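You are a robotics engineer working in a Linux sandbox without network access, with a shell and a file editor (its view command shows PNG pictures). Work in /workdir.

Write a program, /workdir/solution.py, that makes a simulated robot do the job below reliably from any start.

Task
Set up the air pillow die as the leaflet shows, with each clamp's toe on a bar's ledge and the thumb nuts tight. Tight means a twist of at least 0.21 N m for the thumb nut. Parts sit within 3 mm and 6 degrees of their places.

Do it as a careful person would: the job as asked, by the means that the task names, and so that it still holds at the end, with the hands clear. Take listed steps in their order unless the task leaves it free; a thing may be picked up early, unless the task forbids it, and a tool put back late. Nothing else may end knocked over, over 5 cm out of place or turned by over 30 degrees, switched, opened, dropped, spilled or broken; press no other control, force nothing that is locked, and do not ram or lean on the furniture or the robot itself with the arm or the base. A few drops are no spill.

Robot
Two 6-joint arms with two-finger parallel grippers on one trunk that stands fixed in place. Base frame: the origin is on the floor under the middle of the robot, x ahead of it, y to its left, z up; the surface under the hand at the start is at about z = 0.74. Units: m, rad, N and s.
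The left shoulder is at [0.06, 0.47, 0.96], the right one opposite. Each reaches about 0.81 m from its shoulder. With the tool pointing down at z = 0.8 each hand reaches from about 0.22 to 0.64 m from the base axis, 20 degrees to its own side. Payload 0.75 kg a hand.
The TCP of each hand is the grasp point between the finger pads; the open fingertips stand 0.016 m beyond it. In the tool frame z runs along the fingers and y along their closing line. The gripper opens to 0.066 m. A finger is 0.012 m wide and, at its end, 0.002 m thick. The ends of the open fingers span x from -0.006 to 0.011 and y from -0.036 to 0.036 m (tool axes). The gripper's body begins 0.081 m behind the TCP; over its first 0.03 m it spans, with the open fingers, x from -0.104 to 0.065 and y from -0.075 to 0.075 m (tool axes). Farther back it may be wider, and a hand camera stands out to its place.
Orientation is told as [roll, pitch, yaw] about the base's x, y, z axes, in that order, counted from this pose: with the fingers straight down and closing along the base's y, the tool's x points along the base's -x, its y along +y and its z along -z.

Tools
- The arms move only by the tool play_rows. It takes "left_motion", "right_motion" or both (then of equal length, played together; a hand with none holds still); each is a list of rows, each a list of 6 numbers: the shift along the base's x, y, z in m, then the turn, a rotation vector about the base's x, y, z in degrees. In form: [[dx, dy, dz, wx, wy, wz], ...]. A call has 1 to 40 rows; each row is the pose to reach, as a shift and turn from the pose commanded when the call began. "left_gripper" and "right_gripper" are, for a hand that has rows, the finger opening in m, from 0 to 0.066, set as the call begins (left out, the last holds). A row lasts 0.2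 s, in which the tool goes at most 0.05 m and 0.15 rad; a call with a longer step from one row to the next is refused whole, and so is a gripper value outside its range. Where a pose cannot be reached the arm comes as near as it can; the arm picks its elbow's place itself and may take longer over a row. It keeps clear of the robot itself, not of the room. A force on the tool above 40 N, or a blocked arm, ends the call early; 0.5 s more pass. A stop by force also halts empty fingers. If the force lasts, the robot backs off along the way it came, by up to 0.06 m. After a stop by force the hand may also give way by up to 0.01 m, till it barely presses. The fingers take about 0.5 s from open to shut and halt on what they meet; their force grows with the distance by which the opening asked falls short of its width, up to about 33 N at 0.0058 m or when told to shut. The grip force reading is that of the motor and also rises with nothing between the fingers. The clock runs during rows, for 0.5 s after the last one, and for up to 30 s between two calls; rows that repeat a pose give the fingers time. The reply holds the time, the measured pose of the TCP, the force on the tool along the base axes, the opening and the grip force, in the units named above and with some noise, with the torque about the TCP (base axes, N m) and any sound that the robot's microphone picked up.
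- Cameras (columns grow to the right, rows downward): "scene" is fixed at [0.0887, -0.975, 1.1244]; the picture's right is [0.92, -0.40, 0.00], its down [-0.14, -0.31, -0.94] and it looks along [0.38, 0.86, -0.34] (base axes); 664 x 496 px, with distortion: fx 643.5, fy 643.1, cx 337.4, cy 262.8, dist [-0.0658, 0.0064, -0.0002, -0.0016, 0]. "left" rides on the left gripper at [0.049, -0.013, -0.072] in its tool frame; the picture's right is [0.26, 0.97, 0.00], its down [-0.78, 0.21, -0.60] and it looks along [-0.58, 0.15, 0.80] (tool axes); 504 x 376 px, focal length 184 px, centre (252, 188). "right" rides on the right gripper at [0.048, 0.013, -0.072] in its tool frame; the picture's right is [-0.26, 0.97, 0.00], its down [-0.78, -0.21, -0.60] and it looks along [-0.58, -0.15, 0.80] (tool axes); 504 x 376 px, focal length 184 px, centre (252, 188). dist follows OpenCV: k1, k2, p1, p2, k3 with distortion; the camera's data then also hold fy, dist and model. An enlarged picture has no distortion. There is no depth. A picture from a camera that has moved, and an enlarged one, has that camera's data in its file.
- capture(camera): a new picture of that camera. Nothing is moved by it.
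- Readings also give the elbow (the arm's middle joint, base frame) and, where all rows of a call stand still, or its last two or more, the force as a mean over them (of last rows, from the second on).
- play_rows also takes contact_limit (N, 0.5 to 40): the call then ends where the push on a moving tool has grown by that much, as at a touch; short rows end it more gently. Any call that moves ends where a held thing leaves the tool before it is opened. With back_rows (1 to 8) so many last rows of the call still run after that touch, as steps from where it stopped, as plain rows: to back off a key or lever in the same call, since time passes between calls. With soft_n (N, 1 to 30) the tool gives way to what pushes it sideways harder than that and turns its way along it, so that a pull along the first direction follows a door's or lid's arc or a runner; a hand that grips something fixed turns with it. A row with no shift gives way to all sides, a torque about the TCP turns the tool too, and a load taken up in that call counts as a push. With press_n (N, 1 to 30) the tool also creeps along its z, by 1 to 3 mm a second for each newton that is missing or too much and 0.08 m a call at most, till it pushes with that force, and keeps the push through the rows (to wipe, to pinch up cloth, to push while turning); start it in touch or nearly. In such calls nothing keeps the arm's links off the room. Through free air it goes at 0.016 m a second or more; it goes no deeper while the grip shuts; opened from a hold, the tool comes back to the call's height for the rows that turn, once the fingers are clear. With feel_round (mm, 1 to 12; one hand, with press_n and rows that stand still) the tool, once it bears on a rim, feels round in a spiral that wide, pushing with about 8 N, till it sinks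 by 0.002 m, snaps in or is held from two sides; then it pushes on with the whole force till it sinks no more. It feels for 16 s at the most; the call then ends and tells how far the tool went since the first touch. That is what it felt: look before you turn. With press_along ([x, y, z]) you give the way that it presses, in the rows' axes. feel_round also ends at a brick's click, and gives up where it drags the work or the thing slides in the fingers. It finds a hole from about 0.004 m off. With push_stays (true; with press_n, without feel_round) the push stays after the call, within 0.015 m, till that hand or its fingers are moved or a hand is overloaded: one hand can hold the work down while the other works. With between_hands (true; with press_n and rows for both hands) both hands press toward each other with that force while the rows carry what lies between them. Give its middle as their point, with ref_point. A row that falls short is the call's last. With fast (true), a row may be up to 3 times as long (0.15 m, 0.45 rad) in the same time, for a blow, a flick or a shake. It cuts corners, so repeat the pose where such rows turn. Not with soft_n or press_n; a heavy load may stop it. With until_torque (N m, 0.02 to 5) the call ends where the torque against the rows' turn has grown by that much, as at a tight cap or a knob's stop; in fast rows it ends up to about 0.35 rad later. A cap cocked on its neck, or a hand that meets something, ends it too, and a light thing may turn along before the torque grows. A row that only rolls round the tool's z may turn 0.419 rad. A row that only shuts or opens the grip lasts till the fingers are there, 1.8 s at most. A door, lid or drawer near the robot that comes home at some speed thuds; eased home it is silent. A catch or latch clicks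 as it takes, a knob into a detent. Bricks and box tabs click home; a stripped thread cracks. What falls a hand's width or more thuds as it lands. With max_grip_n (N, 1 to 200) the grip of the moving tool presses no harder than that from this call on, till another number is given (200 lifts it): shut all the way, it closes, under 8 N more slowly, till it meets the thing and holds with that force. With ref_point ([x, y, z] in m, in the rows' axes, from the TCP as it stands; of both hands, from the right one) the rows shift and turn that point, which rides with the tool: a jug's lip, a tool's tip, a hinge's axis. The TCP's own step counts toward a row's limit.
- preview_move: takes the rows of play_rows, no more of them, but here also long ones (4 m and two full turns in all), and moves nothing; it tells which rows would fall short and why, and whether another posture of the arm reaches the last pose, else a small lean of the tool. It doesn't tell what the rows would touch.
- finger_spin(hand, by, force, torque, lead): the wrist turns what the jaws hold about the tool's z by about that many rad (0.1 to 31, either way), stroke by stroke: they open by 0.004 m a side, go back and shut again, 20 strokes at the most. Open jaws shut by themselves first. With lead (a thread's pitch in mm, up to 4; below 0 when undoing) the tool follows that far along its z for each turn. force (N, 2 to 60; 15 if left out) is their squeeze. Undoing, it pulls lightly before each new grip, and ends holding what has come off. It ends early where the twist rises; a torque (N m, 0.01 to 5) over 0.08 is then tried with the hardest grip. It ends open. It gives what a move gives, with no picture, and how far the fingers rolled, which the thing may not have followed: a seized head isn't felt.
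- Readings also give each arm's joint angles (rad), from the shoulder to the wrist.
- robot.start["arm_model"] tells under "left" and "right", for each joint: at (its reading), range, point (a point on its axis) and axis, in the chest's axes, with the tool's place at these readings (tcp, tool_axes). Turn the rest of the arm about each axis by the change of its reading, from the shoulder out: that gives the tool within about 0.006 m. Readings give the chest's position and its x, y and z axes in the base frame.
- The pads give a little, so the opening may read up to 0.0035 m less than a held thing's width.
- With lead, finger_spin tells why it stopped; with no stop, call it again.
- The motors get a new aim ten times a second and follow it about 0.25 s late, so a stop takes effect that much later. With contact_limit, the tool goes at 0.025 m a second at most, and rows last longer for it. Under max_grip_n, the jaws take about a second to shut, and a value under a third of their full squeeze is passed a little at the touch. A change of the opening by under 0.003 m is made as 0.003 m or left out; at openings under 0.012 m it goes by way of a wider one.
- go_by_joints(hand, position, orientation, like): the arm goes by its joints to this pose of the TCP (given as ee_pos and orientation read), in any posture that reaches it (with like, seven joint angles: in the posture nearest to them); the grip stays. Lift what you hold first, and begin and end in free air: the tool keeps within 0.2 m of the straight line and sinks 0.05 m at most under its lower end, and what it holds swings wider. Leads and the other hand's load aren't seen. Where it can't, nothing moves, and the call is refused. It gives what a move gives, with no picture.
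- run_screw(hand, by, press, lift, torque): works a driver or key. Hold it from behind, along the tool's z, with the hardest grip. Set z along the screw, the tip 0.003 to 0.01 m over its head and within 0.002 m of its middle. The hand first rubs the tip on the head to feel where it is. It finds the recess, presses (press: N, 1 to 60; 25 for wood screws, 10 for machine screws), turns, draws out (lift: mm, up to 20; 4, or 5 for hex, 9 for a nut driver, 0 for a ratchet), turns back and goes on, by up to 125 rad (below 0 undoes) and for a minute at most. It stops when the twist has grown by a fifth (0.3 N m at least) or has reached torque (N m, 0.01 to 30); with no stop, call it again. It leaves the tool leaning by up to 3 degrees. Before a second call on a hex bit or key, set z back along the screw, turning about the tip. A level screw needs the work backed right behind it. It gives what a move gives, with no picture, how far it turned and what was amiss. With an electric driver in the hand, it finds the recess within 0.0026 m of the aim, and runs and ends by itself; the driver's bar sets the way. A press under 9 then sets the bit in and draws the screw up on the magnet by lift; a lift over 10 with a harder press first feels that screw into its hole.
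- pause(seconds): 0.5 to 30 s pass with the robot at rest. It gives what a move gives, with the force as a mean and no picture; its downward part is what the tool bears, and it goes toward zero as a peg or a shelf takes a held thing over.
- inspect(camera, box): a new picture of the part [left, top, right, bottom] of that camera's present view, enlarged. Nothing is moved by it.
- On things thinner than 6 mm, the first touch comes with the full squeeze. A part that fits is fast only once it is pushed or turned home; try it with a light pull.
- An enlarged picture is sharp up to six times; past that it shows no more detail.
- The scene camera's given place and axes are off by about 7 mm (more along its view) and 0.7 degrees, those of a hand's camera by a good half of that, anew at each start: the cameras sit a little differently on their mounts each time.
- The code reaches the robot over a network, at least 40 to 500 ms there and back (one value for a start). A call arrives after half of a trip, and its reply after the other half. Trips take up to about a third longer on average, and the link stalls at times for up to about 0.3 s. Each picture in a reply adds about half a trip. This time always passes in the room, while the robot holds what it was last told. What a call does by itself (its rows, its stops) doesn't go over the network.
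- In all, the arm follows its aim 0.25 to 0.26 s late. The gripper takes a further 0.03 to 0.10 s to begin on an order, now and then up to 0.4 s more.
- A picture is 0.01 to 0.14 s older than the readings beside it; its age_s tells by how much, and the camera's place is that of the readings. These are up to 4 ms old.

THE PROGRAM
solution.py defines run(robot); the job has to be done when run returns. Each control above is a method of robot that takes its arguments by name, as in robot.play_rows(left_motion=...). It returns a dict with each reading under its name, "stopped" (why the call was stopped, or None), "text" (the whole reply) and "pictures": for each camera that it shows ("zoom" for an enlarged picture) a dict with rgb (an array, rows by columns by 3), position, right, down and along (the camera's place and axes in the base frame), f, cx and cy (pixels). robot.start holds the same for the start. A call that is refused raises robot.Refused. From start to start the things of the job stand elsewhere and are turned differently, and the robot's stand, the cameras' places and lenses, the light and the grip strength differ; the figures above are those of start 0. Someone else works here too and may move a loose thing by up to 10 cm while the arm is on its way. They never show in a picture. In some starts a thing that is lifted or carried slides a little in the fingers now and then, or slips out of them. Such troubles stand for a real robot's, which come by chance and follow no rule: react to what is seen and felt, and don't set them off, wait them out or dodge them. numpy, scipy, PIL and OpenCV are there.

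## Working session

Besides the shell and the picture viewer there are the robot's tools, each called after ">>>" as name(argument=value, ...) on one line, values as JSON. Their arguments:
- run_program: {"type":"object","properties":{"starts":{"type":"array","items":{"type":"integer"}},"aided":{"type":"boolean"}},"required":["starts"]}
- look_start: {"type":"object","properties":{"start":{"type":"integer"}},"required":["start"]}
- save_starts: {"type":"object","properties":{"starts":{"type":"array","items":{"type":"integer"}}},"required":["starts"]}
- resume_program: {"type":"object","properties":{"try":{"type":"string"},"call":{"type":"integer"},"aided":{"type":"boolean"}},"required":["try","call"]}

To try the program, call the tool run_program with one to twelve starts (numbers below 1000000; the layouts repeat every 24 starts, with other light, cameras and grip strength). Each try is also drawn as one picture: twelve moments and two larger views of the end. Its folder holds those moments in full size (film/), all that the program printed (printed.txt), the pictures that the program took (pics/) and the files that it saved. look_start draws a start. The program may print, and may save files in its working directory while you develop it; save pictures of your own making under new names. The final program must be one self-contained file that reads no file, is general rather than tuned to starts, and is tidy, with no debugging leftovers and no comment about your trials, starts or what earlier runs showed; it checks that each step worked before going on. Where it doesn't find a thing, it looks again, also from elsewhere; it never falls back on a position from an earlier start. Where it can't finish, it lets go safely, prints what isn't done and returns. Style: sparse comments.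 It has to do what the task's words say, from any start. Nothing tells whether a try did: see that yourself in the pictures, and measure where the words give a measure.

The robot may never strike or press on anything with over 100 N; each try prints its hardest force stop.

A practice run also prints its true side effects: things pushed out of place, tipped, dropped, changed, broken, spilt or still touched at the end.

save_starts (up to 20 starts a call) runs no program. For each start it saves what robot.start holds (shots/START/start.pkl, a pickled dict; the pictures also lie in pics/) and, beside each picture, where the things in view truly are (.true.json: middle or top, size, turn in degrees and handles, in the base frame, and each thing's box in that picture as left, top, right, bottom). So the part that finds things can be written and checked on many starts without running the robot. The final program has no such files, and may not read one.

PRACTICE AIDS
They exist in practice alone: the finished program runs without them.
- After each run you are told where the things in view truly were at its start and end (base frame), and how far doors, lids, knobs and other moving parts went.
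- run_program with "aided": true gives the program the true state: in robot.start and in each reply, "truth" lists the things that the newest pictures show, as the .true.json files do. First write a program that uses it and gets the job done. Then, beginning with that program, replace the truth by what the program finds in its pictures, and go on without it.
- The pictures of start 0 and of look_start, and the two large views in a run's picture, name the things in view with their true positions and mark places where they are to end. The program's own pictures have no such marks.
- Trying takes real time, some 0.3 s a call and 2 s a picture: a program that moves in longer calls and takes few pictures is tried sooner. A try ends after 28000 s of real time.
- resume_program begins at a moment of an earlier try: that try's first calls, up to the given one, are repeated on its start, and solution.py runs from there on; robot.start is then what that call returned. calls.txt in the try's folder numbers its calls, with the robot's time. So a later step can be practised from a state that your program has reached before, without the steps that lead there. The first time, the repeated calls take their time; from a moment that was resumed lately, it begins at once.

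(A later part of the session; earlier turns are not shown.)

```bash
cd /workdir; cat src/arm.py src/move.py src/world.py
```

```text
HEAVY = 11.6
MOST_BIAS = np.array([10, 18, 18, 10, 14, 12]) / 1000


def nominal_eye(side):
    axes = [[0.2565 * side, -0.7755, -0.577], [0.9665, 0.2057 * side, 0.1535 * side], [0, -0.597, 0.802]]
    return pose(axes, (0.0485, -0.0127 * side, -0.072))


def between(a, b, f):
    t = a @ spin(f * rotvec(inv(a) @ b))
    t[:3, 3] = a[:3, 3] + f * (b[:3, 3] - a[:3, 3])
    return t


def strides(a, b, reach, turn):
    """How many steps of at most `reach` and `turn` lie between poses."""
    d = apart(b, a)
    return np.maximum(norm(d[..., :3]) / reach, norm(d[..., 3:]) / turn)


class Upset(Exception):
    """A move was cut short, or a load has left the fingers."""


class Posture:
    """An arm's true kinematics, learnt from its camera's sights of the plate."""

    # Doubt in the base's pose, the joints' zeros, their flex and the camera's mount.
    DOUBT = np.r_[0.03, 0.03, 0.005, 0.005, 0.005, 0.02, 0.025, 0.008, 0.008, 0.07, 0.04, 0.07, 0.0005,
                  [0.001] * 3, [0.007] * 3]
    NOISE = np.diag(np.r_[[0.00025] * 3, [0.0012] * 3] ** 2)
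    ELBOW = 0.17

    def __init__(self, chain, base):
        self.chain, self.side = chain, np.sign(chain.shoulder[1])
        self.base0, self.eye0 = base, nominal_eye(self.side)
        self.tool = inv(self.eye0)
        self.load = 0.0
        self.forget()

    def forget(self):
        self.sights, self.cover = [], np.diag(self.DOUBT ** 2)
        self.adopt(np.zeros(len(self.DOUBT)))

    def adopt(self, p):
        self.params = p
        self.base, self.eye = nudge(self.base0, p[:6]), nudge(self.eye0, p[13:])
        self.zero, self.flex = p[6:12], p[12]
        self.shoulder = apply(self.base, self.chain.shoulder)

    def camera(self, q, load=None):
        sag = self.flex * self.chain.torques(q, self.load if load is None else load)
        return self.base @ self.chain.fk(q + self.zero + sag) @ self.eye

    def fk(self, q):
        return self.camera(q) @ self.tool

    def ik(self, t, clip=False):
        """Joint readings for a tool pose; with clip, a pose out of reach is drawn toward the shoulder."""
        q = self.chain.ik(inv(self.base) @ t @ inv(self.eye @ self.tool), (self.ELBOW + 0.03) * clip) - self.zero
        return q - self.flex * self.chain.torques(q, self.load)

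    def slack(self, q):
        """How far the joints are from their limits, a straight elbow and a straight wrist."""
        low = np.maximum(self.chain.limits[0] + 0.06, [-2, -2, self.chain.bend + self.ELBOW, -2.2, 0.3, -4])
        high = np.minimum(self.chain.limits[1] - [0.06, 0, 0.06, 0.06, 0.06, 0.06], [2, 2, 2.7, 2.2, 4, 4])
        return np.minimum(q - low, high - q).min(-1)

    def slopes(self, function):
        p, value, columns = self.params, function(), []
        for step in np.eye(len(p)) * 1e-6:
            self.adopt(p + step)
            columns.append((function() - value) / 1e-6)
        self.adopt(p)
        return value, np.stack(columns, -1)

    def doubt(self, q):
        """Covariance of the plate's pose as the camera should see it, about the camera."""
        cam = self.camera(q)
        _, jac = self.slopes(lambda: apart(inv(self.camera(q)), inv(cam), cam[:3, 3]))
        return jac @ self.cover @ jac.T + self.NOISE

    def learn(self, q, fit):
        weight = inv(inv(fit.info / 2 + np.eye(6) * 10) + self.NOISE)
        self.sights.append((q, self.load, fit.t, inv(fit.t)[:3, 3], weight))
        qs, loads, seen, eyes, weights = map(np.array, zip(*self.sights))
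        for _ in range(4 if len(qs) < 8 else 2):
            miss, jac = self.slopes(lambda: apart(inv(self.camera(qs, loads)), seen, eyes))
            chi = np.einsum("ni,nij,nj->n", miss, weights, miss)
            trust = 1 / (1 + chi / 15) if len(qs) > 3 else np.ones(len(qs))
            pull = jac.swapaxes(1, 2) @ weights * trust[:, None, None]
            self.cover = inv((pull @ jac).sum(0) + np.diag(self.DOUBT ** -2))
            self.adopt(self.params - self.cover @ ((pull @ miss[..., None]).sum(0)[:, 0] + self.params / self.DOUBT ** 2))
        self.chi = chi  #DBG


class Arm(Posture):
    """Drives the soft joints: each aim leads its goal by the joint's sag and friction."""

    def __init__(self, robot, hand, base):
        super().__init__(Chain(robot.start["arm_model"][hand], np.array(robot.start["chest position"])), base)
        self.robot, self.hand = robot, hand
        self.held, self.grasp, self.lost = None, None, True
        self.bias = np.zeros((2, 6))
        self.note(robot.start)
        self.aim = self.q.copy()

    def note(self, reply):
        self.reply = reply
        self.q = self.chain.ik(read_pose(reply, self.hand))
        self.opening = reply[self.hand + "_opening"]

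    @property
    def pose(self):
        return self.fk(self.q)

    def play(self, q):
        """The middle and half width of the band round its aim in which each joint sticks."""
        torque = self.chain.torques(q, self.load)
        sag = (np.array([0, 2.2, 0, 0, 0, 0]) + np.array([0, 2.25, 2.05, 10, 5.5, 0]) * torque) / 1000
        stick = (np.array([2.5, 4.6, 4.5, 2.5, 1, 2.5]) + np.array([0, 1.28, 0.5, 0, 0, 0]) * np.abs(torque)) / 1000
        return sag + self.bias.mean(0), np.maximum(stick + (self.bias[1] - self.bias[0]) / 2, 0)

    def sync(self, q):
        aim = q - self.play(q)[0]
        t = self.chain.fk(aim)
        with contextlib.suppress(self.robot.Refused):
            self.note(self.robot.go_by_joints(
                hand=self.hand, position=t[:3, 3].tolist(), like=np.insert(aim * self.chain.sign, 2, 0).tolist(),
                orientation=Rotation.from_matrix((t @ DOWN)[:3, :3]).as_euler("xyz").tolist()))
            self.aim, self.lost = aim, False

    def send(self, aims, opening=None, **options):
        aims = np.array([self.aim, *np.clip(aims, *self.chain.limits + [[0.001], [-0.001]])])
        poses = self.chain.fk(aims)
        counts = np.floor(strides(poses[:-1], poses[1:], 0.047, 0.142)).astype(int) + 1
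        aims = np.vstack([np.linspace(a, b, n + 1)[1:] for a, b, n in zip(aims, aims[1:], counts)])
        if opening is not None:
            options[self.hand + "_gripper"] = opening
        for part in np.array_split(aims, len(aims) // 40 + 1):
            start, poses = self.chain.fk(self.aim), self.chain.fk(part)
            rows = np.c_[poses[:, :3, 3] - start[:3, 3], np.degrees(rotvec(poses @ inv(start)))]
            try:
                self.note(self.robot.play_rows(**{self.hand + "_motion": rows.tolist()}, **options))
            except self.robot.Refused as why:
                raise Upset(why) from why
            self.aim = part[-1]
            if self.reply["stopped"]:
                self.aim, self.lost = self.q - self.play(self.q)[0], True
            if self.reply["stopped"] or self.dropped():
                raise Upset(self.reply["stopped"] or "the load has gone")

    def dropped(self):
        return self.held is not None and self.opening < 0.007

    def strained(self, q):
        return self.chain.torques(q, self.load)[1] > HEAVY

    def follow(self, path, free=True, **options):
        """Lead the joints through a list of readings; in free air, learn from the miss."""
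        q, way, turned, aims = self.q.copy(), np.zeros(6), self.q.copy(), []
        before = self.q  #DBG
        for a, b in zip([self.q, *path], path):
            for goal in np.linspace(a, b, 2 + self.strained(a) * int(max(a[1] - b[1], 0) / 0.012))[1:]:
                (sag, stick), moves = self.play(goal), np.abs(goal - q) > 0.0005
                sign = np.where(moves, np.sign(goal - q), way)
                turned, way, q = np.where(sign != way, q, turned), sign, np.where(moves, goal, q)
                aims.append(q - sag + way * stick)
                if way[1] < 0 and self.strained(q):
                    self.send(aims, **options)
                    self.await_shoulder(q[1])
                    aims, free = aims[-1:], False
        self.send(aims + [aims[-1], q - sag], **options)
        keep("follow", hand=self.hand, before=before, goal=q, q=self.q, edge=aims[-1], aim=self.aim, way=way, turned=turned, n=len(path), load=self.load, free=free)  #DBG
        if free:
            for j in np.flatnonzero((q - turned) * way > 0.003):
                self.bias[int(way[j] < 0), j] += 0.25 * np.clip(self.q[j] - q[j], -0.008, 0.008)
            self.bias = self.bias.clip(-MOST_BIAS, MOST_BIAS)

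    def await_shoulder(self, angle):
        """At the end of its strength the shoulder only creeps upward."""
        for _ in range(10):
            if self.q[1] < angle + 0.002:
                break
            self.note(self.robot.pause(seconds=min(500 * (self.q[1] - angle), 4)))
        if _ > 0: dbg("   haul", _, (self.q[1] - angle) * 1000, self.chain.torques(self.q, self.load)[1], self.reply["time_s"])  #DBG

    def line(self, goal, step=0.01, start=None):
        start = self.pose if start is None else start
        n = int(strides(start, goal, step, min(0.12, 8 * step))) + 1
        return list(self.ik(np.array([between(start, goal, (i + 1) / n) for i in range(n)]), True))

    def arc(self, a, b, speed=1.0):
        fine = np.linspace(a, b, 25)
        poses = self.chain.fk(fine)
        way = np.r_[0, np.cumsum(strides(poses[:-1], poses[1:], 0.04 * speed, 0.135))]
        return list(a + np.outer(np.interp(np.linspace(0, way[-1], int(way[-1]) + 2), way, np.linspace(0, 1, 25)), b - a)[1:])

    def miss(self, goal):
        now = self.pose
        return np.r_[now[:3, 3] - goal[:3, 3], rotvec(now @ inv(goal))]

    def settle(self, goal, side, up, step=0.008, tries=12, **options):
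        """Go to a pose, upward first, and again till the miss is small."""
        for k in range(tries):
            via = shift(z=max(goal[2, 3] - self.pose[2, 3], 0)) @ self.pose
            self.follow(self.line(via, step) * bool(via[2, 3] > self.pose[2, 3] + 0.003) + self.line(goal, step, via), **options)
            miss = self.miss(goal)
            if max(norm(miss[:2]) / side, abs(miss[2]) / up, norm(miss[3:]) / 0.012) < 1 + k / 10:
                break
        dbg("   settle", k, miss * 1000)  #DBG
        return miss

    def jaws(self, opening):
        self.send([self.aim], opening)

    def twist(self):
        """The torque that holds back a clockwise turn about the vertical, from the last joint's effort and lag."""
        axis = read_pose(self.reply, self.hand)[:3, 2]
        return (axis @ self.reply[self.hand + "_wrist_torque"] + 8.5 * (self.q[5] - self.aim[5])) / 2 / axis[2]

    def shot(self, box=None):
        if box is None:
            return self.robot.capture(camera=self.hand)["pictures"][self.hand]
        return self.robot.inspect(camera=self.hand, box=[int(b) for b in box])["pictures"]["zoom"]

    def picture(self, box=None):
        pic = Picture(self.shot(box))
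        pic.hide_fingers(self.tool, self.opening)
        if box is None:
            self.frame = pic
        return pic


class Workplace:
    """The two arms and the bench: moving through free air, and looking."""

    def __init__(self, robot):
        scene = Picture(robot.start["pictures"]["scene"])
        plate = find_plate(scene)
        x, y, _ = (scene.told @ plate.t)[:3, 3]
        self.robot, self.bench = robot, Bench(shift(-x, -y, TABLE - 0.74))
        self.arms = [Arm(robot, hand, self.bench.base) for hand in ("left", "right")]
        self.active, self.upset = None, False
        cam, seeds = inv(plate.t), []
        for y, yaw in itertools.product((-0.15, 0, 0.15), np.linspace(-0.2, 0.2, 5)):
            for score, t in slide_search(scene, MESH["leaflet"], plate.t @ shift(0.24, y, TABLE) @ rz(yaw), 60, count=1):
                seeds.append((score, shift(*on_level(scene, cam, scene.project(t[:3, 3]), TABLE)) @ rz(yaw)))
        seeds.sort(key=lambda s: -s[0])
        self.bench.leaflet = find_leaflet(scene, cam, [t for _, t in seeds[:8]], 0.05).t
        self.cells = np.array([(x, y, TABLE) for x in np.arange(-0.19, 0.3, 0.04) for y in np.arange(-0.66, 0.67, 0.04)])
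        self.unseen = np.ones(len(self.cells), bool)
        dbg("scene", plate.score, self.bench.base[:3, 3] * -1000, self.bench.leaflet[:3, 3] * 1000)  #DBG

    def home(self, arm):
        return arm.chain.ik(shift(0.33, 0.42 * arm.side, 1.0) @ DOWN)

    def cloud(self, arm, opening=None):
        pts = np.vstack([finger_points(arm.opening if opening is None else opening), body_points(arm.side)])
        if arm.held:
            load = part_points(arm.held)
            pts = np.vstack([pts, np.c_[apply(inv(arm.grasp), load[:, :3]), load[:, 3]]])
        return pts

    def hover(self, arm, t, least=0.0):
        """The pose above t at which the hand and its load clear all that stands near."""
        cloud = self.cloud(arm)
        return shift(z=max(self.bench.ceiling(t[:3, 3]) - (apply(t, cloud[:, :3])[:, 2] - cloud[:, 3]).min(), least)) @ t

    def rise(self, arm, least=0.0):
        goal = self.hover(arm, arm.pose, least)
        if goal[2, 3] > arm.pose[2, 3] + 0.005:
            first = shift(z=min(0.012, goal[2, 3] - arm.pose[2, 3])) @ arm.pose
            arm.follow(arm.line(first, 0.005) + arm.line(goal, 0.015, first))
        if arm.lost:
            arm.sync(arm.ik(shift(z=0.01) @ goal, True))

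    def use(self, arm):
        if self.active not in (None, arm):
            self.travel(self.active, self.home(self.active))
        self.active = arm

    def travel(self, arm, goal, **options):
        """Move to the given joint readings by the lowest way that is clear."""
        self.rise(arm)
        boxes, cloud, ends = self.bench.boxes(), self.cloud(arm), np.array([arm.q, goal])
        poses = arm.fk(ends)
        enough = min(0.01, clearance(boxes, poses, cloud).min() - 0.003)
        inward = (arm.shoulder - poses[:, :3, 3]) * [1, 1, 0]
        inward *= np.clip(norm(inward) - 0.33, 0, 0.3)[:, None] / norm(inward)[:, None]
        best = None
        for lift, pull in ((0, 0), (0.03, 0), (0.03, 0.2), (0.07, 0.2), (0.07, 0.5), (0.14, 0.5), (0.14, 1)):
            via = arm.ik(shift(*(inward * pull + [0, 0, lift]).T) @ poses, True)
            stops = [arm.q, *(ends + (via - arm.ik(poses, True) + PI) % (2 * PI) - PI if lift else []), goal]
            fine = np.vstack([np.linspace(a, b, int(np.abs(b - a).sum() / 0.05) + 2) for a, b in zip(stops, stops[1:])])
            room = min(clearance(boxes, arm.fk(fine), cloud).min(), arm.slack(fine).min() + 0.06)
            if best is None or room > best[0]:
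                best = room, stops
            if room > enough:
                break
        room, stops = best
        if room < enough: dbg("travel room", room * 1000, enough * 1000)  #DBG
        arm.follow([q for a, b in zip(stops, stops[1:]) for q in arm.arc(a, b)], **options)

    def viewpoints(self, arm, point, distance, yaws=np.arange(12) * PI / 6, swing=0.0):
        """Reachable joint readings that show a point clear of the fingers, and how slanted each view is."""
        away = math.atan2(*(point - arm.shoulder)[1::-1]) + swing
< truncated lines 310-331 >
... pic.shows(uv)
        uv = pic.project(apply(inv(cam), self.cells))
        return out if clear is None else out & (sample(clear.astype(np.uint8), uv.clip(-9, 999)) > 0)

    def calibrate(self, arm):
        self.use(arm)
        arm.jaws(0.066)
        for q in self.viewpoints(arm, np.array([-0.1, 0.3 * arm.side, 0]), 0.25)[0][:6]:
            if sight_fingers(arm):
                break
            self.travel(arm, q)
        plan = [(0, 0, 0.32, 0), (-0.02, 0.03, 0.27, 1.2), (-0.02, 0.03, 0.27, -1.2), (-0.05, 0.06, 0.22, 2.2),
                (-0.05, 0.06, 0.22, -2.2), (0.06, -0.05, 0.24, 0)]
        for k, (x, y, distance, yaw) in enumerate(plan * 3):
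            if k >= len(plan) and len(arm.sights) >= 5:
                break
            q, slant = self.viewpoints(arm, np.array([x, y * arm.side, 0]), distance, yaw + np.array([0, -0.4, 0.4]))
            if len(q):
                self.travel(arm, q[0])
                view = self.look(arm)
                dbg("cal", arm.hand, view.plate, slant[0], arm.q)  #DBG
                if not view.plate and len(arm.sights) == 1:
                    arm.forget()
                if view.plate and len(arm.sights) > 2:
                    fit = find_leaflet(view.pic, view.cam, [self.bench.leaflet], 0.01, view.others())
                    dbg("leaflet", fit.score, fit.count, apart(fit.t, self.bench.leaflet) * 1000)  #DBG
                    if fit.score > 0.65 and fit.count > 40:
                        self.bench.leaflet = fit.t
        dbg("params", arm.params * 1000)  #DBG
        return len(arm.sights) >= 4

    def nearest(self, point):
        return min((a for a in self.arms if not a.held), key=lambda a: norm((point - a.shoulder)[:2]) - 0.08 * (a is self.active))

    def inspect(self, point, distance=0.27, variant=0):
        """Look at a place from where most of the unseen table shows too."""
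        arm = self.nearest(point)
        q, slant = self.viewpoints(arm, point, distance, (np.arange(12) + variant / 3) * PI / 6)
        if len(q) == 0 or norm((point - arm.shoulder)[:2]) > 0.85:
            return None
        gain = [(self.unseen & self.covers(arm.frame, cam, None) & (norm(self.cells - cam[:3, 3]) < 1.6 * cam[2, 3])).sum()
                for cam in arm.camera(q)]
        self.use(arm)
        self.travel(arm, q[np.argmax(0.5 * np.log(np.add(gain, 3)) - 2 * slant - 0.1 * np.abs(q - arm.q).max(1))], opening=0.066)
        return self.look(arm)

    def size_up(self, part):
        """Tell from several sides which way up a part lies that has been found again."""
        place, rivals, results = part.centre, part.rivals, []
        arm = self.nearest(place)
        for swing in (-1.1, 0, 1.1):
            q, slant = self.viewpoints(arm, place, 0.17 + part.mesh.radius, swing=swing)
            if len(q):
                self.use(arm)
                self.travel(arm, q[np.argmin(np.abs(slant - 0.63) + 0.05 * np.abs(q - arm.q).max(1))], opening=0.066)
                sight_plate(View(self.bench, arm))
                view = closeup(self.bench, arm, part.mesh, part.pose)
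                results.append([])
                for k, (part.pose, part.flat) in enumerate(rivals):
                    fit = view.fit(part, part.pose, freedom(part, 0.6))
                    part.pose, rivals[k] = fit.t, (fit.t, part.flat)
                    worth = fit.score - 0.35 + 0.04 * part.flat - min(40 * self.bench.sunk(part), 0.12)
                    results[-1].append((fit.count * worth, fit.score))
                evidence, score = np.mean(results, 0).T
                part.pose, part.flat = rivals[evidence.argmax()]
                keep("fit", kind=part.kind, t=inv(view.cam) @ part.pose)  #DBG
        part.rivals = []
        if results: dbg("sized", part.kind, part.flat, part.centre * 1000, part.pose[2, :3], evidence.argmax(), score[evidence.argmax()], [(round(evidence[k]), int(rivals[k][1]), np.round(rivals[k][0][2, :3], 1).tolist()) for k in np.argsort(-evidence)[:4]])  #DBG
        if results and score[evidence.argmax()] < 0.42:
            self.bench.lose(part)

    def search(self, near=None, variant=0):
        """Look over the table, first at what was glimpsed, till every part is known."""
        bench, tried = self.bench, []
        under = apply(inv(bench.leaflet), self.cells)
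        shown = (under[:, 0] < -0.01) | (np.abs(under[:, 1]) > 0.22)
        if near is not None:
            bench.leads, self.unseen[:] = [near], True
        while bench.missing() and (near is None or bench.mislaid):
            origin = self.active.pose[:3, 3] if near is None else near
            known = [b for part in bench.parts for b in part.boxes()]
            bench.leads = [p for p in bench.leads if all(norm(p - t) > 0.035 for t in tried)
                           and (p is near or clearance(known, shift(*p), POINT) > 0.006)]
            spots = [*bench.leads, *self.cells[self.unseen & shown]]
            if not spots:
                break
            point = spots[np.argmin(norm(spots - origin) + 2 * (near is None) * norm(spots) * (not bench.leads)
                                    + (np.arange(len(spots)) >= len(bench.leads)) * (9 if near is None else 0.1))]
            tried.append(point)
            self.unseen &= norm(self.cells - point) > 0.001
            self.inspect(point, (0.27, 0.2, 0.16)[variant % 3], variant)
            dbg("search", self.active.hand, point * 1000, len(bench.leads), self.unseen.sum(), bench.missing())  #DBG

    def begin(self):
        for arm in self.arms:
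            if arm.lost:
                arm.sync(self.home(arm))
        ready = all([self.calibrate(arm) for arm in self.arms])
        if ready:
            self.search()
        return ready


TABLE = -0.016
POINT = np.zeros((1, 4))
COUNT = {"ring": 1, "spot": 2, "corner": 4, "long": 2, "short": 2, "clamp": 4, "nut": 4}
WIDTH = {"ring": 0.04, "spot": 0.02, "corner": 0.012, "long": 0.012, "short": 0.012, "clamp": 0.024, "nut": 0.027}
MASS = {"ring": 0.13, "spot": 0.05, "corner": 0.15, "long": 0.38, "short": 0.19, "clamp": 0.07, "nut": 0.05}
BRASS = ("ring", "spot", "corner", "long", "short")
BARS = ("long", "short")
ROUND = ("ring", "spot", "nut")
STUDS = [rz(k * PI / 2) @ shift(d) for k, d in enumerate((0.102, 0.132, 0.102, 0.132))]
SEATS = {
    "ring": [shift(0, 0.04)],
    "spot": [shift(0, -0.0121), shift(0, -0.05)],
    "corner": [shift(0.03 * x, 0.06 * y, -0.006) @ rz(math.atan2(y, x)) @ shift(0.03) for x in (1, -1) for y in (1, -1)],
    "long": [rz(a) @ shift(0.06, 0, -0.006) for a in (0, PI)],
    "short": [rz(a) @ shift(0.09, 0, -0.006) for a in (PI / 2, -PI / 2)],
    "clamp": STUDS,
    "nut": [t @ shift(z=0.01) for t in STUDS],
}
SLIDES = {"corner": shift(-0.03) @ rz(np.r_[-3:0, 1:4] * 0.115) @ shift(0.03),
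          **{kind: shift(y=np.r_[-2:0, 1:3] * 0.004) for kind in BARS}}
# The ways in which a part can lie, upright first, and about how many fresh grips it takes to stand it up.
LYING = {
    **{kind: [(ry(PI / 2), 1), (rx(PI), 2)] for kind in ROUND},
    "corner": [(ry(-PI / 2), 1), (ry(1.89), 1.3), (rx(PI), 2)],
    "long": [(rx(PI / 2), 1), (rx(-PI / 2), 1), (ry(-PI / 2), 2), (ry(1.89), 2.5)],
    "short": [(rx(PI / 2), 1), (rx(-PI / 2), 1), (ry(-PI / 2), 1), (ry(1.89), 1.3)],
    "clamp": [(ry(PI / 2), 1), (rx(PI / 2), 1.7), (rx(-PI / 2), 1.7), (rx(PI), 2)],
}


def grounded(kind, turns):
    """Turned poses of a part, resting on the origin."""
    x, y, _ = np.moveaxis(apply(turns, MESH[kind].centre), -1, 0)
    return shift(-x, -y, -(turns[..., 2, :3] @ MESH[kind].verts.T + turns[..., 2, 3:]).min(-1)) @ turns


RESTS = {kind: grounded(kind, np.array([np.eye(4)] + [turn for turn, _ in LYING[kind]])) for kind in COUNT}


def box(x0, x1, y0, y1, z0, z1, round_=0.0, frame=np.eye(4)):
    low, high = np.array([x0, y0, z0]) / 1000, np.array([x1, y1, z1]) / 1000
    return frame @ shift(*(low + high) / 2), (high - low) / 2, round_ / 1000


def post(r, z0, z1, frame=np.eye(4)):
    return box(-r, r, -r, r, z0, z1, r, frame)


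def rib(half, frame=np.eye(4)):
    return [box(-6, 6, -half, half, 0, 24.5, 0, frame), box(-2.5, 2.5, -half, half, 0, 32, 0, frame),
            box(0, 12, -half, half, 0, 5.7, 0, frame)]


SOLID = {
    "ring": [post(20, 0, 26)],
    "spot": [post(10, 0, 26)],
    "corner": [b for a in np.radians([-30, 0, 30]) for b in rib(9, shift(-0.03) @ rz(a) @ shift(0.0297))],
    "long": rib(59.2),
    "short": rib(29.2),
    "clamp": [box(-26, 14, -12, 12, 0, 10), box(-34, 0, -12, 12, 0, 6)],
    "nut": [post(14, 0, 14)],
}
FIXED = [box(-220, 900, -900, 900, -100, -16), box(-125, 125, -155, 155, -50, 0), post(12, -9, 7, SEATS["ring"][0]),
         *(post(4, -9, 9, t) for t in SEATS["spot"]), *(post(4, -9, 16, t) for t in STUDS),
         *(box(4, 16, y, y + 2.8, -9, 3.8, 0, t) for t in STUDS for y in (12.7, -15.5))]


def in_groove(place):
    return np.abs(norm(np.maximum(np.abs(place[..., :2]) - [0.03, 0.06], 0)) - 0.033) < 0.0115


def finger_points(opening):
    depth = np.array([15.7, 13, 10, 7, 4, 0, -5, -10, -16, -22, -28, -34, -40, -46, -53, -60]) / 1000
    x0, x1, y0, y1 = (np.interp(-depth, -FINGER[:, 0], FINGER[:, k]) for k in range(1, 5))
    return np.vstack([np.c_[x0 + (x1 - x0) * u, s * (opening / 2 + y0 + (y1 - y0) * v), depth, (0.0157 - depth) * 0.05]
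                      for s in (1, -1) for u in (0, 0.33, 0.67, 1) for v in (0, 1)])


def body_points(side):
    """Points on the gripper's body, each with the room that it should be given."""
    rail = [(x, y, z, 4) for x in (-24, 0, 24) for y in np.linspace(-76, 76, 14) for z in (-66, -99)]
    cube = [(x, y - 13 * side, z, 3) for x, z in ((45, -63), (56, -64), (63, -69), (70, -75), (72, -90))
            for y in (-13, -4, 4, 13)]
    depth_camera = [(x, y, z, 5) for x, z in ((-100, -92), (-111, -114), (-85, -98), (-70, -105), (-55, -112),
                                              (-62, -138), (-87, -126)) for y in (-23, -8, 8, 23)]
    wrist = [(0, 0, z, 42) for z in range(-120, -241, -30)]
    return np.array(rail + cube + depth_camera + wrist) / 1000


def part_points(part):
    mesh = part.mesh
    a, b = mesh.verts[mesh.edges].swapaxes(0, 1)
    pts = np.vstack([a + (b - a) * f for f in np.linspace(0, 1, int(norm(b - a).max() / 0.008) + 2)])
    pts = pts[np.unique(np.round(pts / 0.005), axis=0, return_index=True)[1]]
    return np.c_[pts, np.zeros(len(pts))]


def clearance(boxes, poses, cloud, cap=0.02):
    """For each pose, the least room between the cloud's points and the boxes."""
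    pts = apply(poses.reshape(-1, 4, 4), cloud[:, :3]).reshape(-1, 3).astype(np.float32)
    pad = np.tile(cloud[:, 3], len(pts) // len(cloud))
    room = np.full(len(pts), cap)
    low = np.flatnonzero(pts[:, 2] - pad < 0.035 + cap)
    for frame, half, radius in boxes:
        reach = np.abs(frame[:3, :3]) @ half + cap
        near = low if frame[2, 3] + reach[2] < 0.035 + cap else np.arange(len(pts))
        for k in (1, 0, 2):
            near = near[np.abs(pts[near, k] - frame[k, 3]) < reach[k] + pad[near]]
        if len(near):
            d = np.abs((pts[near] - frame[:3, 3]) @ frame[:3, :3]) - half + [radius, radius, 0]
            flat = norm(np.maximum(d[:, :2], 0)) + np.minimum(d[:, :2].max(1), 0) - radius
            gap = np.hypot(np.maximum(flat, 0), np.maximum(d[:, 2], 0)) + np.minimum(np.maximum(flat, d[:, 2]), 0)
            room[near] = np.minimum(room[near], gap - pad[near])
    return room.reshape(poses.shape[:-2] + (len(cloud),)).min(-1)


class Part:
    """`flat`: it lies on a level. `doubted`: it may have been knocked from its seat. `rivals`: ways it may lie."""

    def __init__(self, kind, where, flat=True):
        self.kind, self.mesh, self.pose, self.flat = kind, MESH[kind], where, flat
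        self.seat, self.doubted, self.rivals, self.failures = None, False, [], 0
        self.low, self.felt, self.tight = False, 0.0, False

    @property
    def fallen(self):
        return self.pose[2, 2] < 0.95

    @property
    def top(self):
        return apply(self.pose, self.mesh.verts)[:, 2].max()

    @property
    def centre(self):
        return apply(self.pose, self.mesh.centre)

    def boxes(self, where=None):
        return [((self.pose if where is None else where) @ t, half, r) for t, half, r in SOLID[self.kind]]


class Bench:
    """What is known to stand where."""

    def __init__(self, base):
        self.base, self.parts, self.leaflet = base, [], None
        self.leads, self.mislaid, self.last_seen = [], set(), None

    def boxes(self, skip=None):
        out = FIXED + [box(-300, 178, -620, 620, 0, 834, 0, self.base)]
        if self.leaflet is not None:
            out.append(box(-6, 90, -222, 222, -20, 310, 0, self.leaflet @ ry(PI / 6)))
        return out + [b for p in self.parts if p is not skip for b in p.boxes()]

    def add(self, part):
        """A new sighting replaces what it overlaps, and the oldest of its kind if there are too many."""
        loose = self.loose()
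        clash = [p for p in loose if clearance(p.boxes(), part.pose, part_points(part)) < -0.003]
        same = [p for p in self.parts if p.kind == part.kind and p not in clash]
        if len(same) >= COUNT[part.kind]:
            clash += sorted((p for p in same if p in loose), key=lambda p: norm(p.centre - part.centre))[:1]
        self.parts = [p for p in self.parts if p not in clash] + [part]

    def lose(self, part):
        self.parts = [p for p in self.parts if p is not part]
        self.mislaid.add(part.kind)
        self.last_seen = part.centre

    def loose(self):
        return [p for p in self.parts if p.seat is None]

    def blockers(self, kind, seat):
        return [p for p in self.loose() if p.kind == kind and clearance(p.boxes(), seat @ shift(z=0.003), part_points(p)) < 0]

    def missing(self):
        return [k for k in COUNT if sum(p.kind == k for p in self.parts) < COUNT[k]]

    def doubt(self, place, radius):
        for part in self.parts:
            part.doubted |= part.seat is not None and clearance(part.boxes(), shift(*place[:2], 0.005), POINT, 0.1) < radius

    def ceiling(self, place):
        """The height above which the air near a place is free."""
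        return 0.018 + max([0.026] + [p.top for p in self.parts if norm((p.centre - place)[:2]) < 0.2])

    def seated(self, seat):
        return next((p for p in self.parts if p.seat is seat), None)

    def level(self, place):
        return np.where((np.abs(place[..., 0]) < 0.125) & (np.abs(place[..., 1]) < 0.155), 0.0, TABLE)

    def sunk(self, part):
        """By how much a part's pose would put it through what it lies on."""
        pts = apply(part.pose, part.mesh.verts)
        return max((self.level(pts) - 0.006 * in_groove(pts) - pts[:, 2]).max() - 0.001, 0)

    def on_table(self, place, margin=0.0):
        x, y = place[..., 0], place[..., 1]
        return (x > margin - 0.22) & (x < 0.36 - margin) & (np.abs(y) < 0.69 - margin)
```

```bash
cd /workdir; cat tmp/sh.py; ls runs | tail -30; N=200 python tmp/sh.py 032_start142 880 1500 2>/dev/null | head -150
```

```text
import sys,re
run,a,b=sys.argv[1],int(sys.argv[2]),int(sys.argv[3]); skip=set(sys.argv[4:])|{'settle','cal','leaflet','params','fingers','haul','scene'}
out=[]
for l in open(f'/workdir/runs/{run}/dbg.txt'):
    m=re.match(r'\[(\d+)\]',l)
    if not m or not a<=int(m[1])<=b: continue
    l=re.sub(r'\s+',' ',l.replace('np.float64','')); l=re.sub(r'(\d\.\d\d)\d+',r'\1',l); l=re.sub(r'(\d\d+)\.\d*',r'\1',l).replace('[ ','[').replace(' ]',']')
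    w=l.split()
    if w[1] in skip: continue
    if w[1]=='identify' and w[2]=='False': l=w[0]+'idNone'
    if w[1]=='search': l=w[0]+'search'+l[l.index('[',3):l.index(']',8)+1]
    if w[1]=='seen': l=' '.join(w[:5])
    if w[1]=='inhand': l=' '.join(w[:4])
    if w[1]=='placed': l=' '.join(w[:4])+' ['+l.split('[')[2 if float(w[3])<float(w[2])+.1 else 3].split(']')[0]+']'
    if w[1]=='down': l=' '.join(w[:4])+' ['+' '.join(l.split('[')[2].split()[:3])+']'
    if w[1] in('tuck','pushed'): l=' '.join(w[:5])
    out.append(l[:135])
print(' '.join(('\n' if re.search('MOVE|CHAOS|RESULT|UPSET|TURN',o) else '')+o for o in out)[:int(__import__('os').environ.get('N',6000))])
026_start63
026_start64
027_start100
027_start101
027_start102
027_start105
027_start107
027_start108
027_start109
027_start111
027_start113
027_start116
027_start118
027_start122
028_start116
029_start105
030_start118
031_start118
032_start123
032_start124
032_start125
032_start126
032_start127
032_start129
032_start130
032_start133
032_start137
032_start140
032_start142
032_start146
[882] inhand 0.84 0.82 [886] down 0 16 [0.07 -0.46 3.73] [892] placed 0.73 0.75 [-1.03 0.34 -0.01 5.46 12 -0.28] 
[892] MOVE nut ('right', True, (2.9), 40, 0.02, 114) [-120 -311 -8.75] [102 0. 10] 149
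```

```bash
cd /workdir; N=14000 python tmp/sh.py 032_start142 892 1520 step grip
```

```text
[892] placed 0.73 0.75 [-1.03 0.34 -0.01 5.46 12 -0.28] 
[892] MOVE nut ('right', True, (2.9), 40, 0.02, 114) [-120 -311 -8.75] [102 0. 10] 1494  [895] seen 0.88 213 0.8 [897] seen 0.74 263 0.82 [900] closed 26 27  [902] inhand 0.81 0.81 [902] PUT True 1.59 [0. 0. 5.2 0. 0. 1117]  [905] inhand 0.81 0.81 
[914] UPSET stopped in row 6 (right hand): the force on the tool passed its limit at 40 N (the readings are from after the stop); the c [917] inhand 0.79 0.79 [917] PUT True 1.63 [0. 0. 5.2 0. 0. 1117]  [920] inhand 0.81 0.8 [926] down 0 0.5 [0.91 0.81 2.09] [927] down 0 0.5 [2.22 1.28 1.99] [933] placed 0.11 0.12 [-1.23 -0.61 7.14 -7.06 9.41 0.01] [938] placed 0.12 0.26 [-3.76 0.09 -1.2 126 168 0.23] [940]search[102 -1.17 23] [943]search[170 -60 -16] [946]search[90 140 -16] [949]search[-70 -20 -16] [952]search[210 220 -16] [955]search[-110 -140 -16] [959]idNone [959]search[-190 100 -16] [962]search[290 -260 -16] [965]search[250 340 -16] [968]search[90 -500 -16] [971]search[-190 420 -16] [973]search[290 500 -16] [977]idNone [977]search[-190 -460 -16] [979]search[175 -466 -6.] [981]search[-229 -588 -6.] [983]search[250 -660 -16] [985]search[102 -1.17 23] [987]search[130 -60 -16] [990]idNone [990]search[10 20 -16] [992]search[90 -140 -16] [994]search[145 1.17 -6.] [996]search[-70 20 -16] [998] gone nut [179 -323 -9.06] 0.16  [998]search[90 -220 -16] [1000]search[-70 -140 -16] [1002]search[-226 -98 -6.] [1005]search[210 220 -16] [1008]search[-215 -151 -6.] [1011] identify ('nut', False) [181 -323 -5.26] [-0.01 -0.01 1.] 1.42 1.4  [1011]search[90 -260 -16] [1015]idNone [1015]search[130 260 -16] [1018]search[170 -260 -16] [1021]search[210 260 -16] [1024]search[250 -260 -16] [1026]search[170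 -300 -16] [1029]search[-110 220 -16] [1031]search[250 300 -16] [1034]search[210 -340 -16] [1037]search[-70 340 -16] [1040]search[290 -340 -16] [1043]search[290 340 -16] [1045]search[-190 260 -16] [1048]search[-110 -380 -16] [1050]search[-30 -420 -16] [1052]search[-150 -460 -16] [1054]search[290 -500 -16] [1057]search[130 580 -16] [1060]search[250 -580 -16] [1063]search[-110 580 -16] [1065]search[-190 580 -16] [1067]search[130 660 -16] [1071]idNone [1071]search[210 -660 -16] [1073]search[-94 -706 -6.] [1076]idNone [1077]idNone [1077]search[102 -1.17 23] [1079]search[31 -73 -6.] [1079]search[130 60 -16] [1081]search[10 -20 -16] [1084] identify ('nut', True) [154 1.45 -8.71] [-0. -0. -1.] 0.0 1.54  [1084]search[171 -78 -6.] [1093] sized nut True [180 -323 -9.01] [-0. 0. 1.] 1 0.86 [(77, 1, [-0.0, 0.0, 1.0]), (76, 0, [-0.0, -0.0, 1.0]), (22, 0, [-0.0, -0.0,  [1096] sized nut True [153 1.59 -8.77] [0. -0. -1.] 0 0.65 [(94, 1, [0.0, -0.0, -1.0]), (83, 0, [0.0, 0.0, -1.0]), (32, 1, [-0.0, -0.0, 
[1096] MOVE nut ('right', True, (2.9), 40, 0.02, 84) [-0.45 -354 -9.02] [102 0. 10] 1954  [1099] seen 0.87 218 0.79 [1101] seen 0.77 267 0.82 [1103] closed 27 27  [1105] inhand 0.74 0.74 [1105] PUT True 1.59 [0. 0. 5.2 0. 0. 1117]  [1108] inhand 0.8 0.8 [1114] down 0 0.5 [0.67 1.14 0.1] [1120] placed 0.7 0.71 [-0.62 -0.03 5.11 -1.79 6.67 0.01] 
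[1120] TURN right 4.37 40 20 66 60 0.69 1996  [1123] height 0.76 249 5.11 [-0.13 -0.33 4.87 -5.68 3.02 0.02]  [1149] height 0.76 271 4.24 [0.64 0.01 5. -1.37 -1.07 -0.02]  [1170] height 0.76 277 4.37 [-0.12 -0.56 3.83 -3.73 0.57 0.04]  [1192] height 0.77 280 3.2 [0.02 0.02 3.66 -1.67 3.24 0.03]  [1208] height 0.74 279 3.04 [0.05 -0.3 2.46 -2.92 1.74 0.02]  [1228] height 0.75 279 1.84 [-0.16 -0.4 2.16 -4.11 2.95 0.04]  [1248] height 0.73 279 1.54 [-0.16 -0.27 1.54 -3.24 1.69 0.04]  [1262] height 0.72 245 1.12 [-0.21 0.46 1.58 1.28 5.26 -0.07]  [1265] placed 0.85 0.86 [0.07 -0.52 -0.09 0.56 -2.65 7.52] 
[1265] TURN right 5.34 40 20 66 60 0.69 2258  [1268] height 0.76 244 1.58 [-0.26 -0.4 0.57 -7.44 3.58 0.02]  [1285] height 0.76 283 0.37 [0.02 -0.13 0.94 -2.23 3.15 0.02]  [1294] height 0.75 276 0.73 [0.14 -0.1 0.93 -2.52 0.88 0.04]  [1303] height 0.72 273 0.72 [0.02 -0.41 0.33 -3.16 0.33 0.02]  [1322] height 0.75 282 0.12 [-0.1 -0.18 0.21 -2.49 2.79 0.02]  [1338] height 0.73 252 0.0 [-0.38 -0.53 -0.73 -2.37 3.74 0.03]  [1347] height 0.71 233 0.0 [0.04 -0.29 0.03 -6.16 3.62 0.07]  
[1347] MOVE nut ('right', False, (3.0), 18, 0.02, 24) [99 -196 -9.03] [0. 132 10] 2384  [1350] seen 0.66 177 0.81 [1353] seen 0.79 234 0.8 [1359] closed 27 27  [1361] inhand 0.77 0.77 [1361] PUT False 2.48 (array([-172, 64, -16]), array([0., 0., 1.]))  [1364] inhand 0.82 0.83 
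[1369] MOVE nut ('left', True, (1.1), 10, 0.02, -120) [-172 64 -9.] [0. 132 10] 2426  [1373] seen 0.84 178 0.83 [1375] seen 0.78 205 0.79 [1380] closed 27 27  [1382] inhand 0.8 0.81 [1382] PUT True 0.85 [0. -0. 5.2 0. 0. -1256]  [1385] inhand 0.78 0.77 [1390] down 0 0.5 [0.32 -0.26 1.31] [1391] down 0 0.5 [0.91 -0.98 1.06] [1397] placed 0.84 0.84 [-1.5 -1.69 5.46 -1.34 1.8 0.04] 
[1397] MOVE nut ('left', True, (2.2), 18, 0.02, -132) [1.68 130 22] [0. 132 10] 2479  [1400] seen 0.7 194 0.19 [1402]search[1.68 130 22] [1404]search[90 140 -16] [1406]search[-70 60 -16] [1408]search[130 220 -16] [1412]idNone [1412]search[-70 -20 -16] [1415]search[10 165 -6.] [1417]search[130 20 -16] [1420]idNone [1420]search[-190 20 -16] [1422]search[39 144 -6.] [1425]search[130 -100 -16] [1427]search[-30 -140 -16] [1430]search[-150 540 -16] [1433]search[290 -260 -16] [1436]search[-70 660 -16] [1440]idNone [1440]search[170 -380 -16] [1443]search[290 620 -16] [1446]search[-150 -460 -16] [1448]search[30 -598 -6.] [1451]idNone [1451]search[210 -660 -16] [1453]search[-178 -707 -6.] [1455]search[290 -660 -16] [1458]search[1.68 130 22] [1460]search[10 180 -16] [1462]search[10 60 -16] [1464]search[90 180 -16] [1466]search[-110 140 -16] [1469]idNone [1469]search[50 20 -16] [1471]search[130 60 -16] [1473]search[130 220 -16] [1476]search[-224 -5.6 -6.] [1478]search[10 -60 -16] [1482]idNone [1482]search[-190 140 -16] [1484]search[45 122 -6.] [1487] identify ('nut', False) [-0.48 131 22] [-0. 0. 1.] 1.62 1.73  [1487]search[-214 182 -6.] [1496] sized nut False [-0.25 131 22] [-0.01 0. 1.] 0 0.84 [(70, 0, [-0.0, 0.0, 1.0]), (25, 0, [-0.0, -0.0, -1.0])]  
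[1496] MOVE nut ('left', True, (1.2), 18, 0.02, -42) [-0.25 131 22] [0. 132 10] 2688  [1499] seen 0.75 190 0.2 [1501]search[-0.25 131 22] [1503]search[90 140 -16] [1506]idNone [1506]search[90 220 -16] [1508]search[166 170 -6.] [1511]search[-110 60 -16] [1514]search[90 -20 -16] [1517]search[-215 334 -6.] [1520]search[10 -100 -16]
```

```bash
cd /workdir; sed -n 60,100p src/move.py; cat src/see.py | sed -n 150,292p
```

```text
        for lift, pull in ((0, 0), (0.03, 0), (0.03, 0.2), (0.07, 0.2), (0.07, 0.5), (0.14, 0.5), (0.14, 1)):
            via = arm.ik(shift(*(inward * pull + [0, 0, lift]).T) @ poses, True)
            stops = [arm.q, *(ends + (via - arm.ik(poses, True) + PI) % (2 * PI) - PI if lift else []), goal]
            fine = np.vstack([np.linspace(a, b, int(np.abs(b - a).sum() / 0.05) + 2) for a, b in zip(stops, stops[1:])])
            room = min(clearance(boxes, arm.fk(fine), cloud).min(), arm.slack(fine).min() + 0.06)
            if best is None or room > best[0]:
                best = room, stops
            if room > enough:
                break
        room, stops = best
        if room < enough: dbg("travel room", room * 1000, enough * 1000)  #DBG
        arm.follow([q for a, b in zip(stops, stops[1:]) for q in arm.arc(a, b)], **options)

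    def viewpoints(self, arm, point, distance, yaws=np.arange(12) * PI / 6, swing=0.0):
        """Reachable joint readings that show a point clear of the fingers, and how slanted each view is."""
        away = math.atan2(*(point - arm.shoulder)[1::-1]) + swing
        slant, yaw = np.array(list(itertools.product(np.radians(np.arange(0, 61, 12)), yaws))).T
        tools = shift(*point) @ rz(away) @ ry(-slant) @ rz(yaw + PI / 2) @ rx(PI) @ shift(z=-distance) @ rx(-0.42) @ arm.tool
        q, cloud = arm.ik(tools), self.cloud(arm)
        good = apply(tools, cloud[:, :3])[..., 2].min(1) > self.bench.ceiling(point)
        good &= (arm.slack(q) > 0.02) & (np.abs(q[:, 3]) < 1.4)
        good[good] = clearance(self.bench.boxes(), tools[good], cloud, 0.03) > 0.025
        return q[good], slant[good]

    def look(self, arm):
        """Take a picture, and learn from it what there is to learn."""
        view = View(self.bench, arm)
        view.plate = sight_plate(view)
        if len(arm.sights) > 2:
            self.unseen &= ~self.covers(view.pic, view.cam, scan(view))
        return view

    def covers(self, pic, cam, clear):
        out = np.ones(len(self.cells), bool)
        for corner in ((-0.03, -0.03, 0), (-0.03, 0.03, 0), (0.03, -0.03, 0), (0.03, 0.03, 0), (0, 0, 0.03)):
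            pts = apply(inv(cam), self.cells + corner)
            uv = pic.project(pts)
            out &= (pts[:, 2] > 0.02) & pic.shows(uv)
        uv = pic.project(apply(inv(cam), self.cells))
        return out if clear is None else out & (sample(clear.astype(np.uint8), uv.clip(-9, 999)) > 0)

        if mislaid:
            turns = np.tile(np.eye(4), (300 if kind in ROUND else 1500, 1, 1))
            turns[:, :3, :3] = Rotation.random(len(turns), random_state=0).as_matrix()
            leaning += guesses(view, kind, grounded(kind, turns), blob, free, 12)
    best = max([g[0] for g in flat + leaning], default=0)
    flat = [g for g in flat if g[0] > 0.75 * best]
    return ([Part(kind, where) for _, kind, where in flat]
            + [Part(kind, where, False) for _, kind, where in flat + leaning if kind in view.bench.mislaid])


def alike(a, b):
    axes = [2] if a.kind in ROUND else [0, 2]
    return a.flat == b.flat and norm(a.centre - b.centre) < 0.004 and np.abs(a.pose - b.pose)[:3, axes].max() < 0.15


def identify(view, blob, brass):
    """The part that a blob of the wide picture shows, or None."""
    bench, found = view.bench, []
    close = View(bench, view.arm, zoom_box(view.pic, np.argwhere(blob)[:, ::-1], 1.6)).split()
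    pic, about = close.pic, bench.missing() + [p.kind for p in bench.loose()]
    colour, told = close.mask("ring" if brass else "nut")
    for mesh, t in close.others():
        told = told & ~grown(silhouette(pic, mesh, t), 3)
    near = sample(grown(blob, 2).astype(np.uint8), view.pic.project(pic.rays(np.indices(pic.size).T))) > 0
    blob, free = colour & told & near, told & ~colour
    kinds = [k for k in COUNT if (k in BRASS) == brass and k in about and blob.sum() > 200]
    for part in candidates(close, kinds, blob, free):
        fit = close.fit(part, part.pose, freedom(part), 0.004 if part.flat else 0.006)
        part.pose = fit.t
        shape = silhouette(pic, part.mesh, inv(close.cam) @ fit.t) > 0
        whole = pic.shows(pic.project(apply(inv(close.cam) @ fit.t, part.mesh.verts)), 5).mean()
        cover = (shape & blob).sum() / (blob.sum() + 1.5 * (shape & free).sum())
        sure = whole > (0.99 if part.kind in BARS else 0.8) and (shape & told).sum() > 0.5 * shape.sum()
        worth = fit.score + cover - 0.08 * (not part.flat) - 0.05 * (part.kind not in bench.missing())
        worth -= min(40 * bench.sunk(part), 0.12)
        keep("guess", kind=part.kind, t=fit.t, score=fit.score, worth=worth, whole=whole, cam=close.cam, flat=part.flat)  #DBG
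        found.append((worth, sure and fit.score > 0.45 and (part.kind != "short" or cover > 0.72), part))
    found.sort(key=lambda f: -f[0])
    worth, sure, best = found[0] if found else (0, False, None)
    dbg("identify", sure and worth > 1.15 and (best.kind, best.flat), best and best.centre * 1000, best and best.pose[2, :3], best and math.degrees(heading(best.pose)), worth)  #DBG
    if best: keep("fit", kind=best.kind, t=inv(close.cam) @ best.pose)  #DBG
    if sure and worth > 1.15:
        rivals = []
        for part in (p for w, _, p in found if p.kind == best.kind in bench.mislaid and w > worth - 0.45):
            rivals += [part] * (not any(alike(part, other) for other in rivals))
        best.rivals = [(p.pose, p.flat) for p in rivals[:12]]
        return best


def scan(view):
    """Forget loose parts that have gone from their places, and add the ones that are new."""
    bench, pic, eye = view.bench, view.split().pic, inv(view.cam)
    shapes = {p: silhouette(pic, p.mesh, eye @ p.pose) > 0 for p in bench.parts}
    known = np.zeros_like(view.open)
    if view.arm.held:
        known = grown(silhouette(pic, view.arm.held.mesh, view.arm.tool @ inv(view.arm.grasp)), 8)
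    piles = sum(shapes.values(), known.astype(int))
    for part, shape in shapes.items():
        colour, told = view.mask(part.kind)
        seen = shape & told & (piles == 1) & (~view.plate_mask | (part.kind in BRASS and bench.level(part.centre) > TABLE))
        steep = min(2 * (view.cam[2, 3] - TABLE), 0.45) > norm(part.centre - view.cam[:3, 3])
        if part.seat is None and steep and seen.sum() > max(60, 0.4 * shape.sum()) and colour[seen].mean() < 0.25:
            dbg("gone", part.kind, part.centre * 1000, colour[seen].mean())  #DBG
            bench.lose(part)
        else:
            known |= grown(shape, 2 + 0.002 * pic.f / max(apply(eye, part.centre)[2], 0.05))
    rays = view.ground - view.cam[:3, 3]
    depth, fall = rays @ view.cam[:3, 2], -rays[..., 2] / norm(rays)
    clear = view.open & (fall > 0.55) & (norm(rays) < 0.55)
    edges = cv2.morphologyEx(pic.tone, cv2.MORPH_GRADIENT, np.ones((5, 5))).max(2) / 4
    likely = view.bare | view.top & bool(bench.mislaid - set(BRASS))
    for brass, colour in ((True, view.brass), (False, view.steel & likely)):
        count, labels = cv2.connectedComponents(cv2.morphologyEx((colour & ~known).astype(np.uint8), cv2.MORPH_OPEN, np.ones((3, 3))))
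        for blob in (labels == k for k in range(1, count)):
            area = ((depth[blob] / pic.f) ** 2 * depth[blob] / norm(rays[blob]) / fall[blob]).sum()
            rim = grown(blob, 3) & ~blob
            if 1.6e-4 < area < 0.012 and clear[blob].mean() > 0.5 and (brass or np.median(edges[rim]) > 5):
                whole = pic.hidden[rim].mean() < 0.2 and view.open[rim].mean() > 0.55 and blob[2:-2, 2:-2].sum() == blob.sum()
                part = identify(view, blob, brass) if whole else None
                if part:
                    bench.add(part)
                elif brass or likely[rim].mean() > 0.6:
                    bench.leads.append(on_level(pic, view.cam, np.argwhere(blob).mean(0)[::-1], TABLE + 0.01))
    bench.mislaid &= set(bench.missing())
    return clear & ((fall > 0.8) | ~view.plate_mask)


def sight_plate(view):
    """Teach the arm where its camera is; tells whether the plate was seen."""
    arm, pic, cam, plate = view.arm, view.pic, view.cam, MESH["plate"]
    guess, doubt, others = inv(cam), 5 * arm.doubt(arm.q), view.others()
    spread = np.sqrt(np.diag(doubt))
    blur = pic.f * (spread[3:].max() + spread[:3].max() / max(cam[2, 3], 0.05))

    def refine(t, reach):
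        return fit_edges([pic], plate, t, doubt, others, reach, guess, cam[:3, 3])

    fit = refine(guess, (max(min(blur, 8), 3), 3, 2))
    if blur > 8 and fit.score < 0.75:
        seeds = [s for roll in np.linspace(-0.15, 0.15, 7) for s in slide_search(pic, plate, rz(roll) @ guess, min(blur, 80))]
        seeds.sort(key=lambda s: -s[0])
        fit = max([fit] + [refine(t, (16, 12, 8, 4, 2)) for _, t in seeds[:8]], key=lambda f: f.score)
        fit = max([fit] + [refine(t, (8, 4, 2)) for _, t in slide_search(pic, plate, fit.t, 20)], key=lambda f: f.score)
    miss = apart(fit.t, guess, cam[:3, 3])
    chi = miss @ inv(doubt) @ miss
    good = fit.count > 70 and (fit.score > 0.62 and chi < 12 or fit.score > 0.5 and chi < 3 and blur < 8)
    keep("plate", hand=arm.hand, q=arm.q, fit=fit, cam=cam, good=good, load=arm.load, tcp=apply(inv(fit.t), arm.tool[:3, 3]) - arm.pose[:3, 3])  #DBG
    if not good and fit.count > 70: dbg("plate?", fit.score, fit.count, miss * 1000)  #DBG
    if good:
        arm.learn(arm.q, fit)
    return good


def sight_fingers(arm):
    """Measure how the camera sits on the gripper."""
    wide, close = (Picture(arm.shot(box)) for box in (None, (168, 100, 336, 226)))
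    mesh, pivot = fingers_mesh(arm.opening), arm.eye0[:3, 3]
    fit = fit_edges([wide], mesh, arm.tool, [0.004] * 6, reach=(16, 12, 8, 4), pivot=pivot, gap=4)
    fit = fit_edges([wide, close], mesh, fit.t, [0.004] * 6, reach=(8, 4, 2, 2), prior=arm.tool, pivot=pivot, gap=4)
    dbg("fingers", arm.hand, fit.score, apart(fit.t, arm.tool, pivot) * 1000)  #DBG
    if fit.score > 0.8:
        arm.tool, arm.eye0 = fit.t, inv(fit.t)
        arm.adopt(arm.params)
    return fit.score > 0.8


def find_plate(pic):
    """The plate's pose in the scene camera's frame."""
    plate = MESH["plate"]
    seeds = [s for x in (0.4, 0.56) for y in (-0.15, -0.05, 0.05, 0.15)
             for s in slide_search(pic, plate, inv(pic.told) @ shift(x, y, 0.74 - TABLE), 70, count=2)]
    seeds.sort(key=lambda s: -s[0])
    return max((fit_edges([pic], plate, t, [0.06] * 3 + [0.015, 0.015, 0.025], reach=(12, 8, 4, 2))
                for _, t in seeds[:8]), key=lambda f: f.score)


def find_leaflet(pic, cam, starts, spread, others=()):
    mesh, eye = MESH["leaflet"], inv(cam)
    fits = [fit_edges([pic], mesh, eye @ t, [spread, spread, 0.003, 0.008, 0.008, 4 * spread], others, (16, 10, 6, 3), pivot=np.zeros(3))
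            for t in starts]
    best = max(fits, key=lambda f: f.score)
    best.t = cam @ best.t
    return best
```

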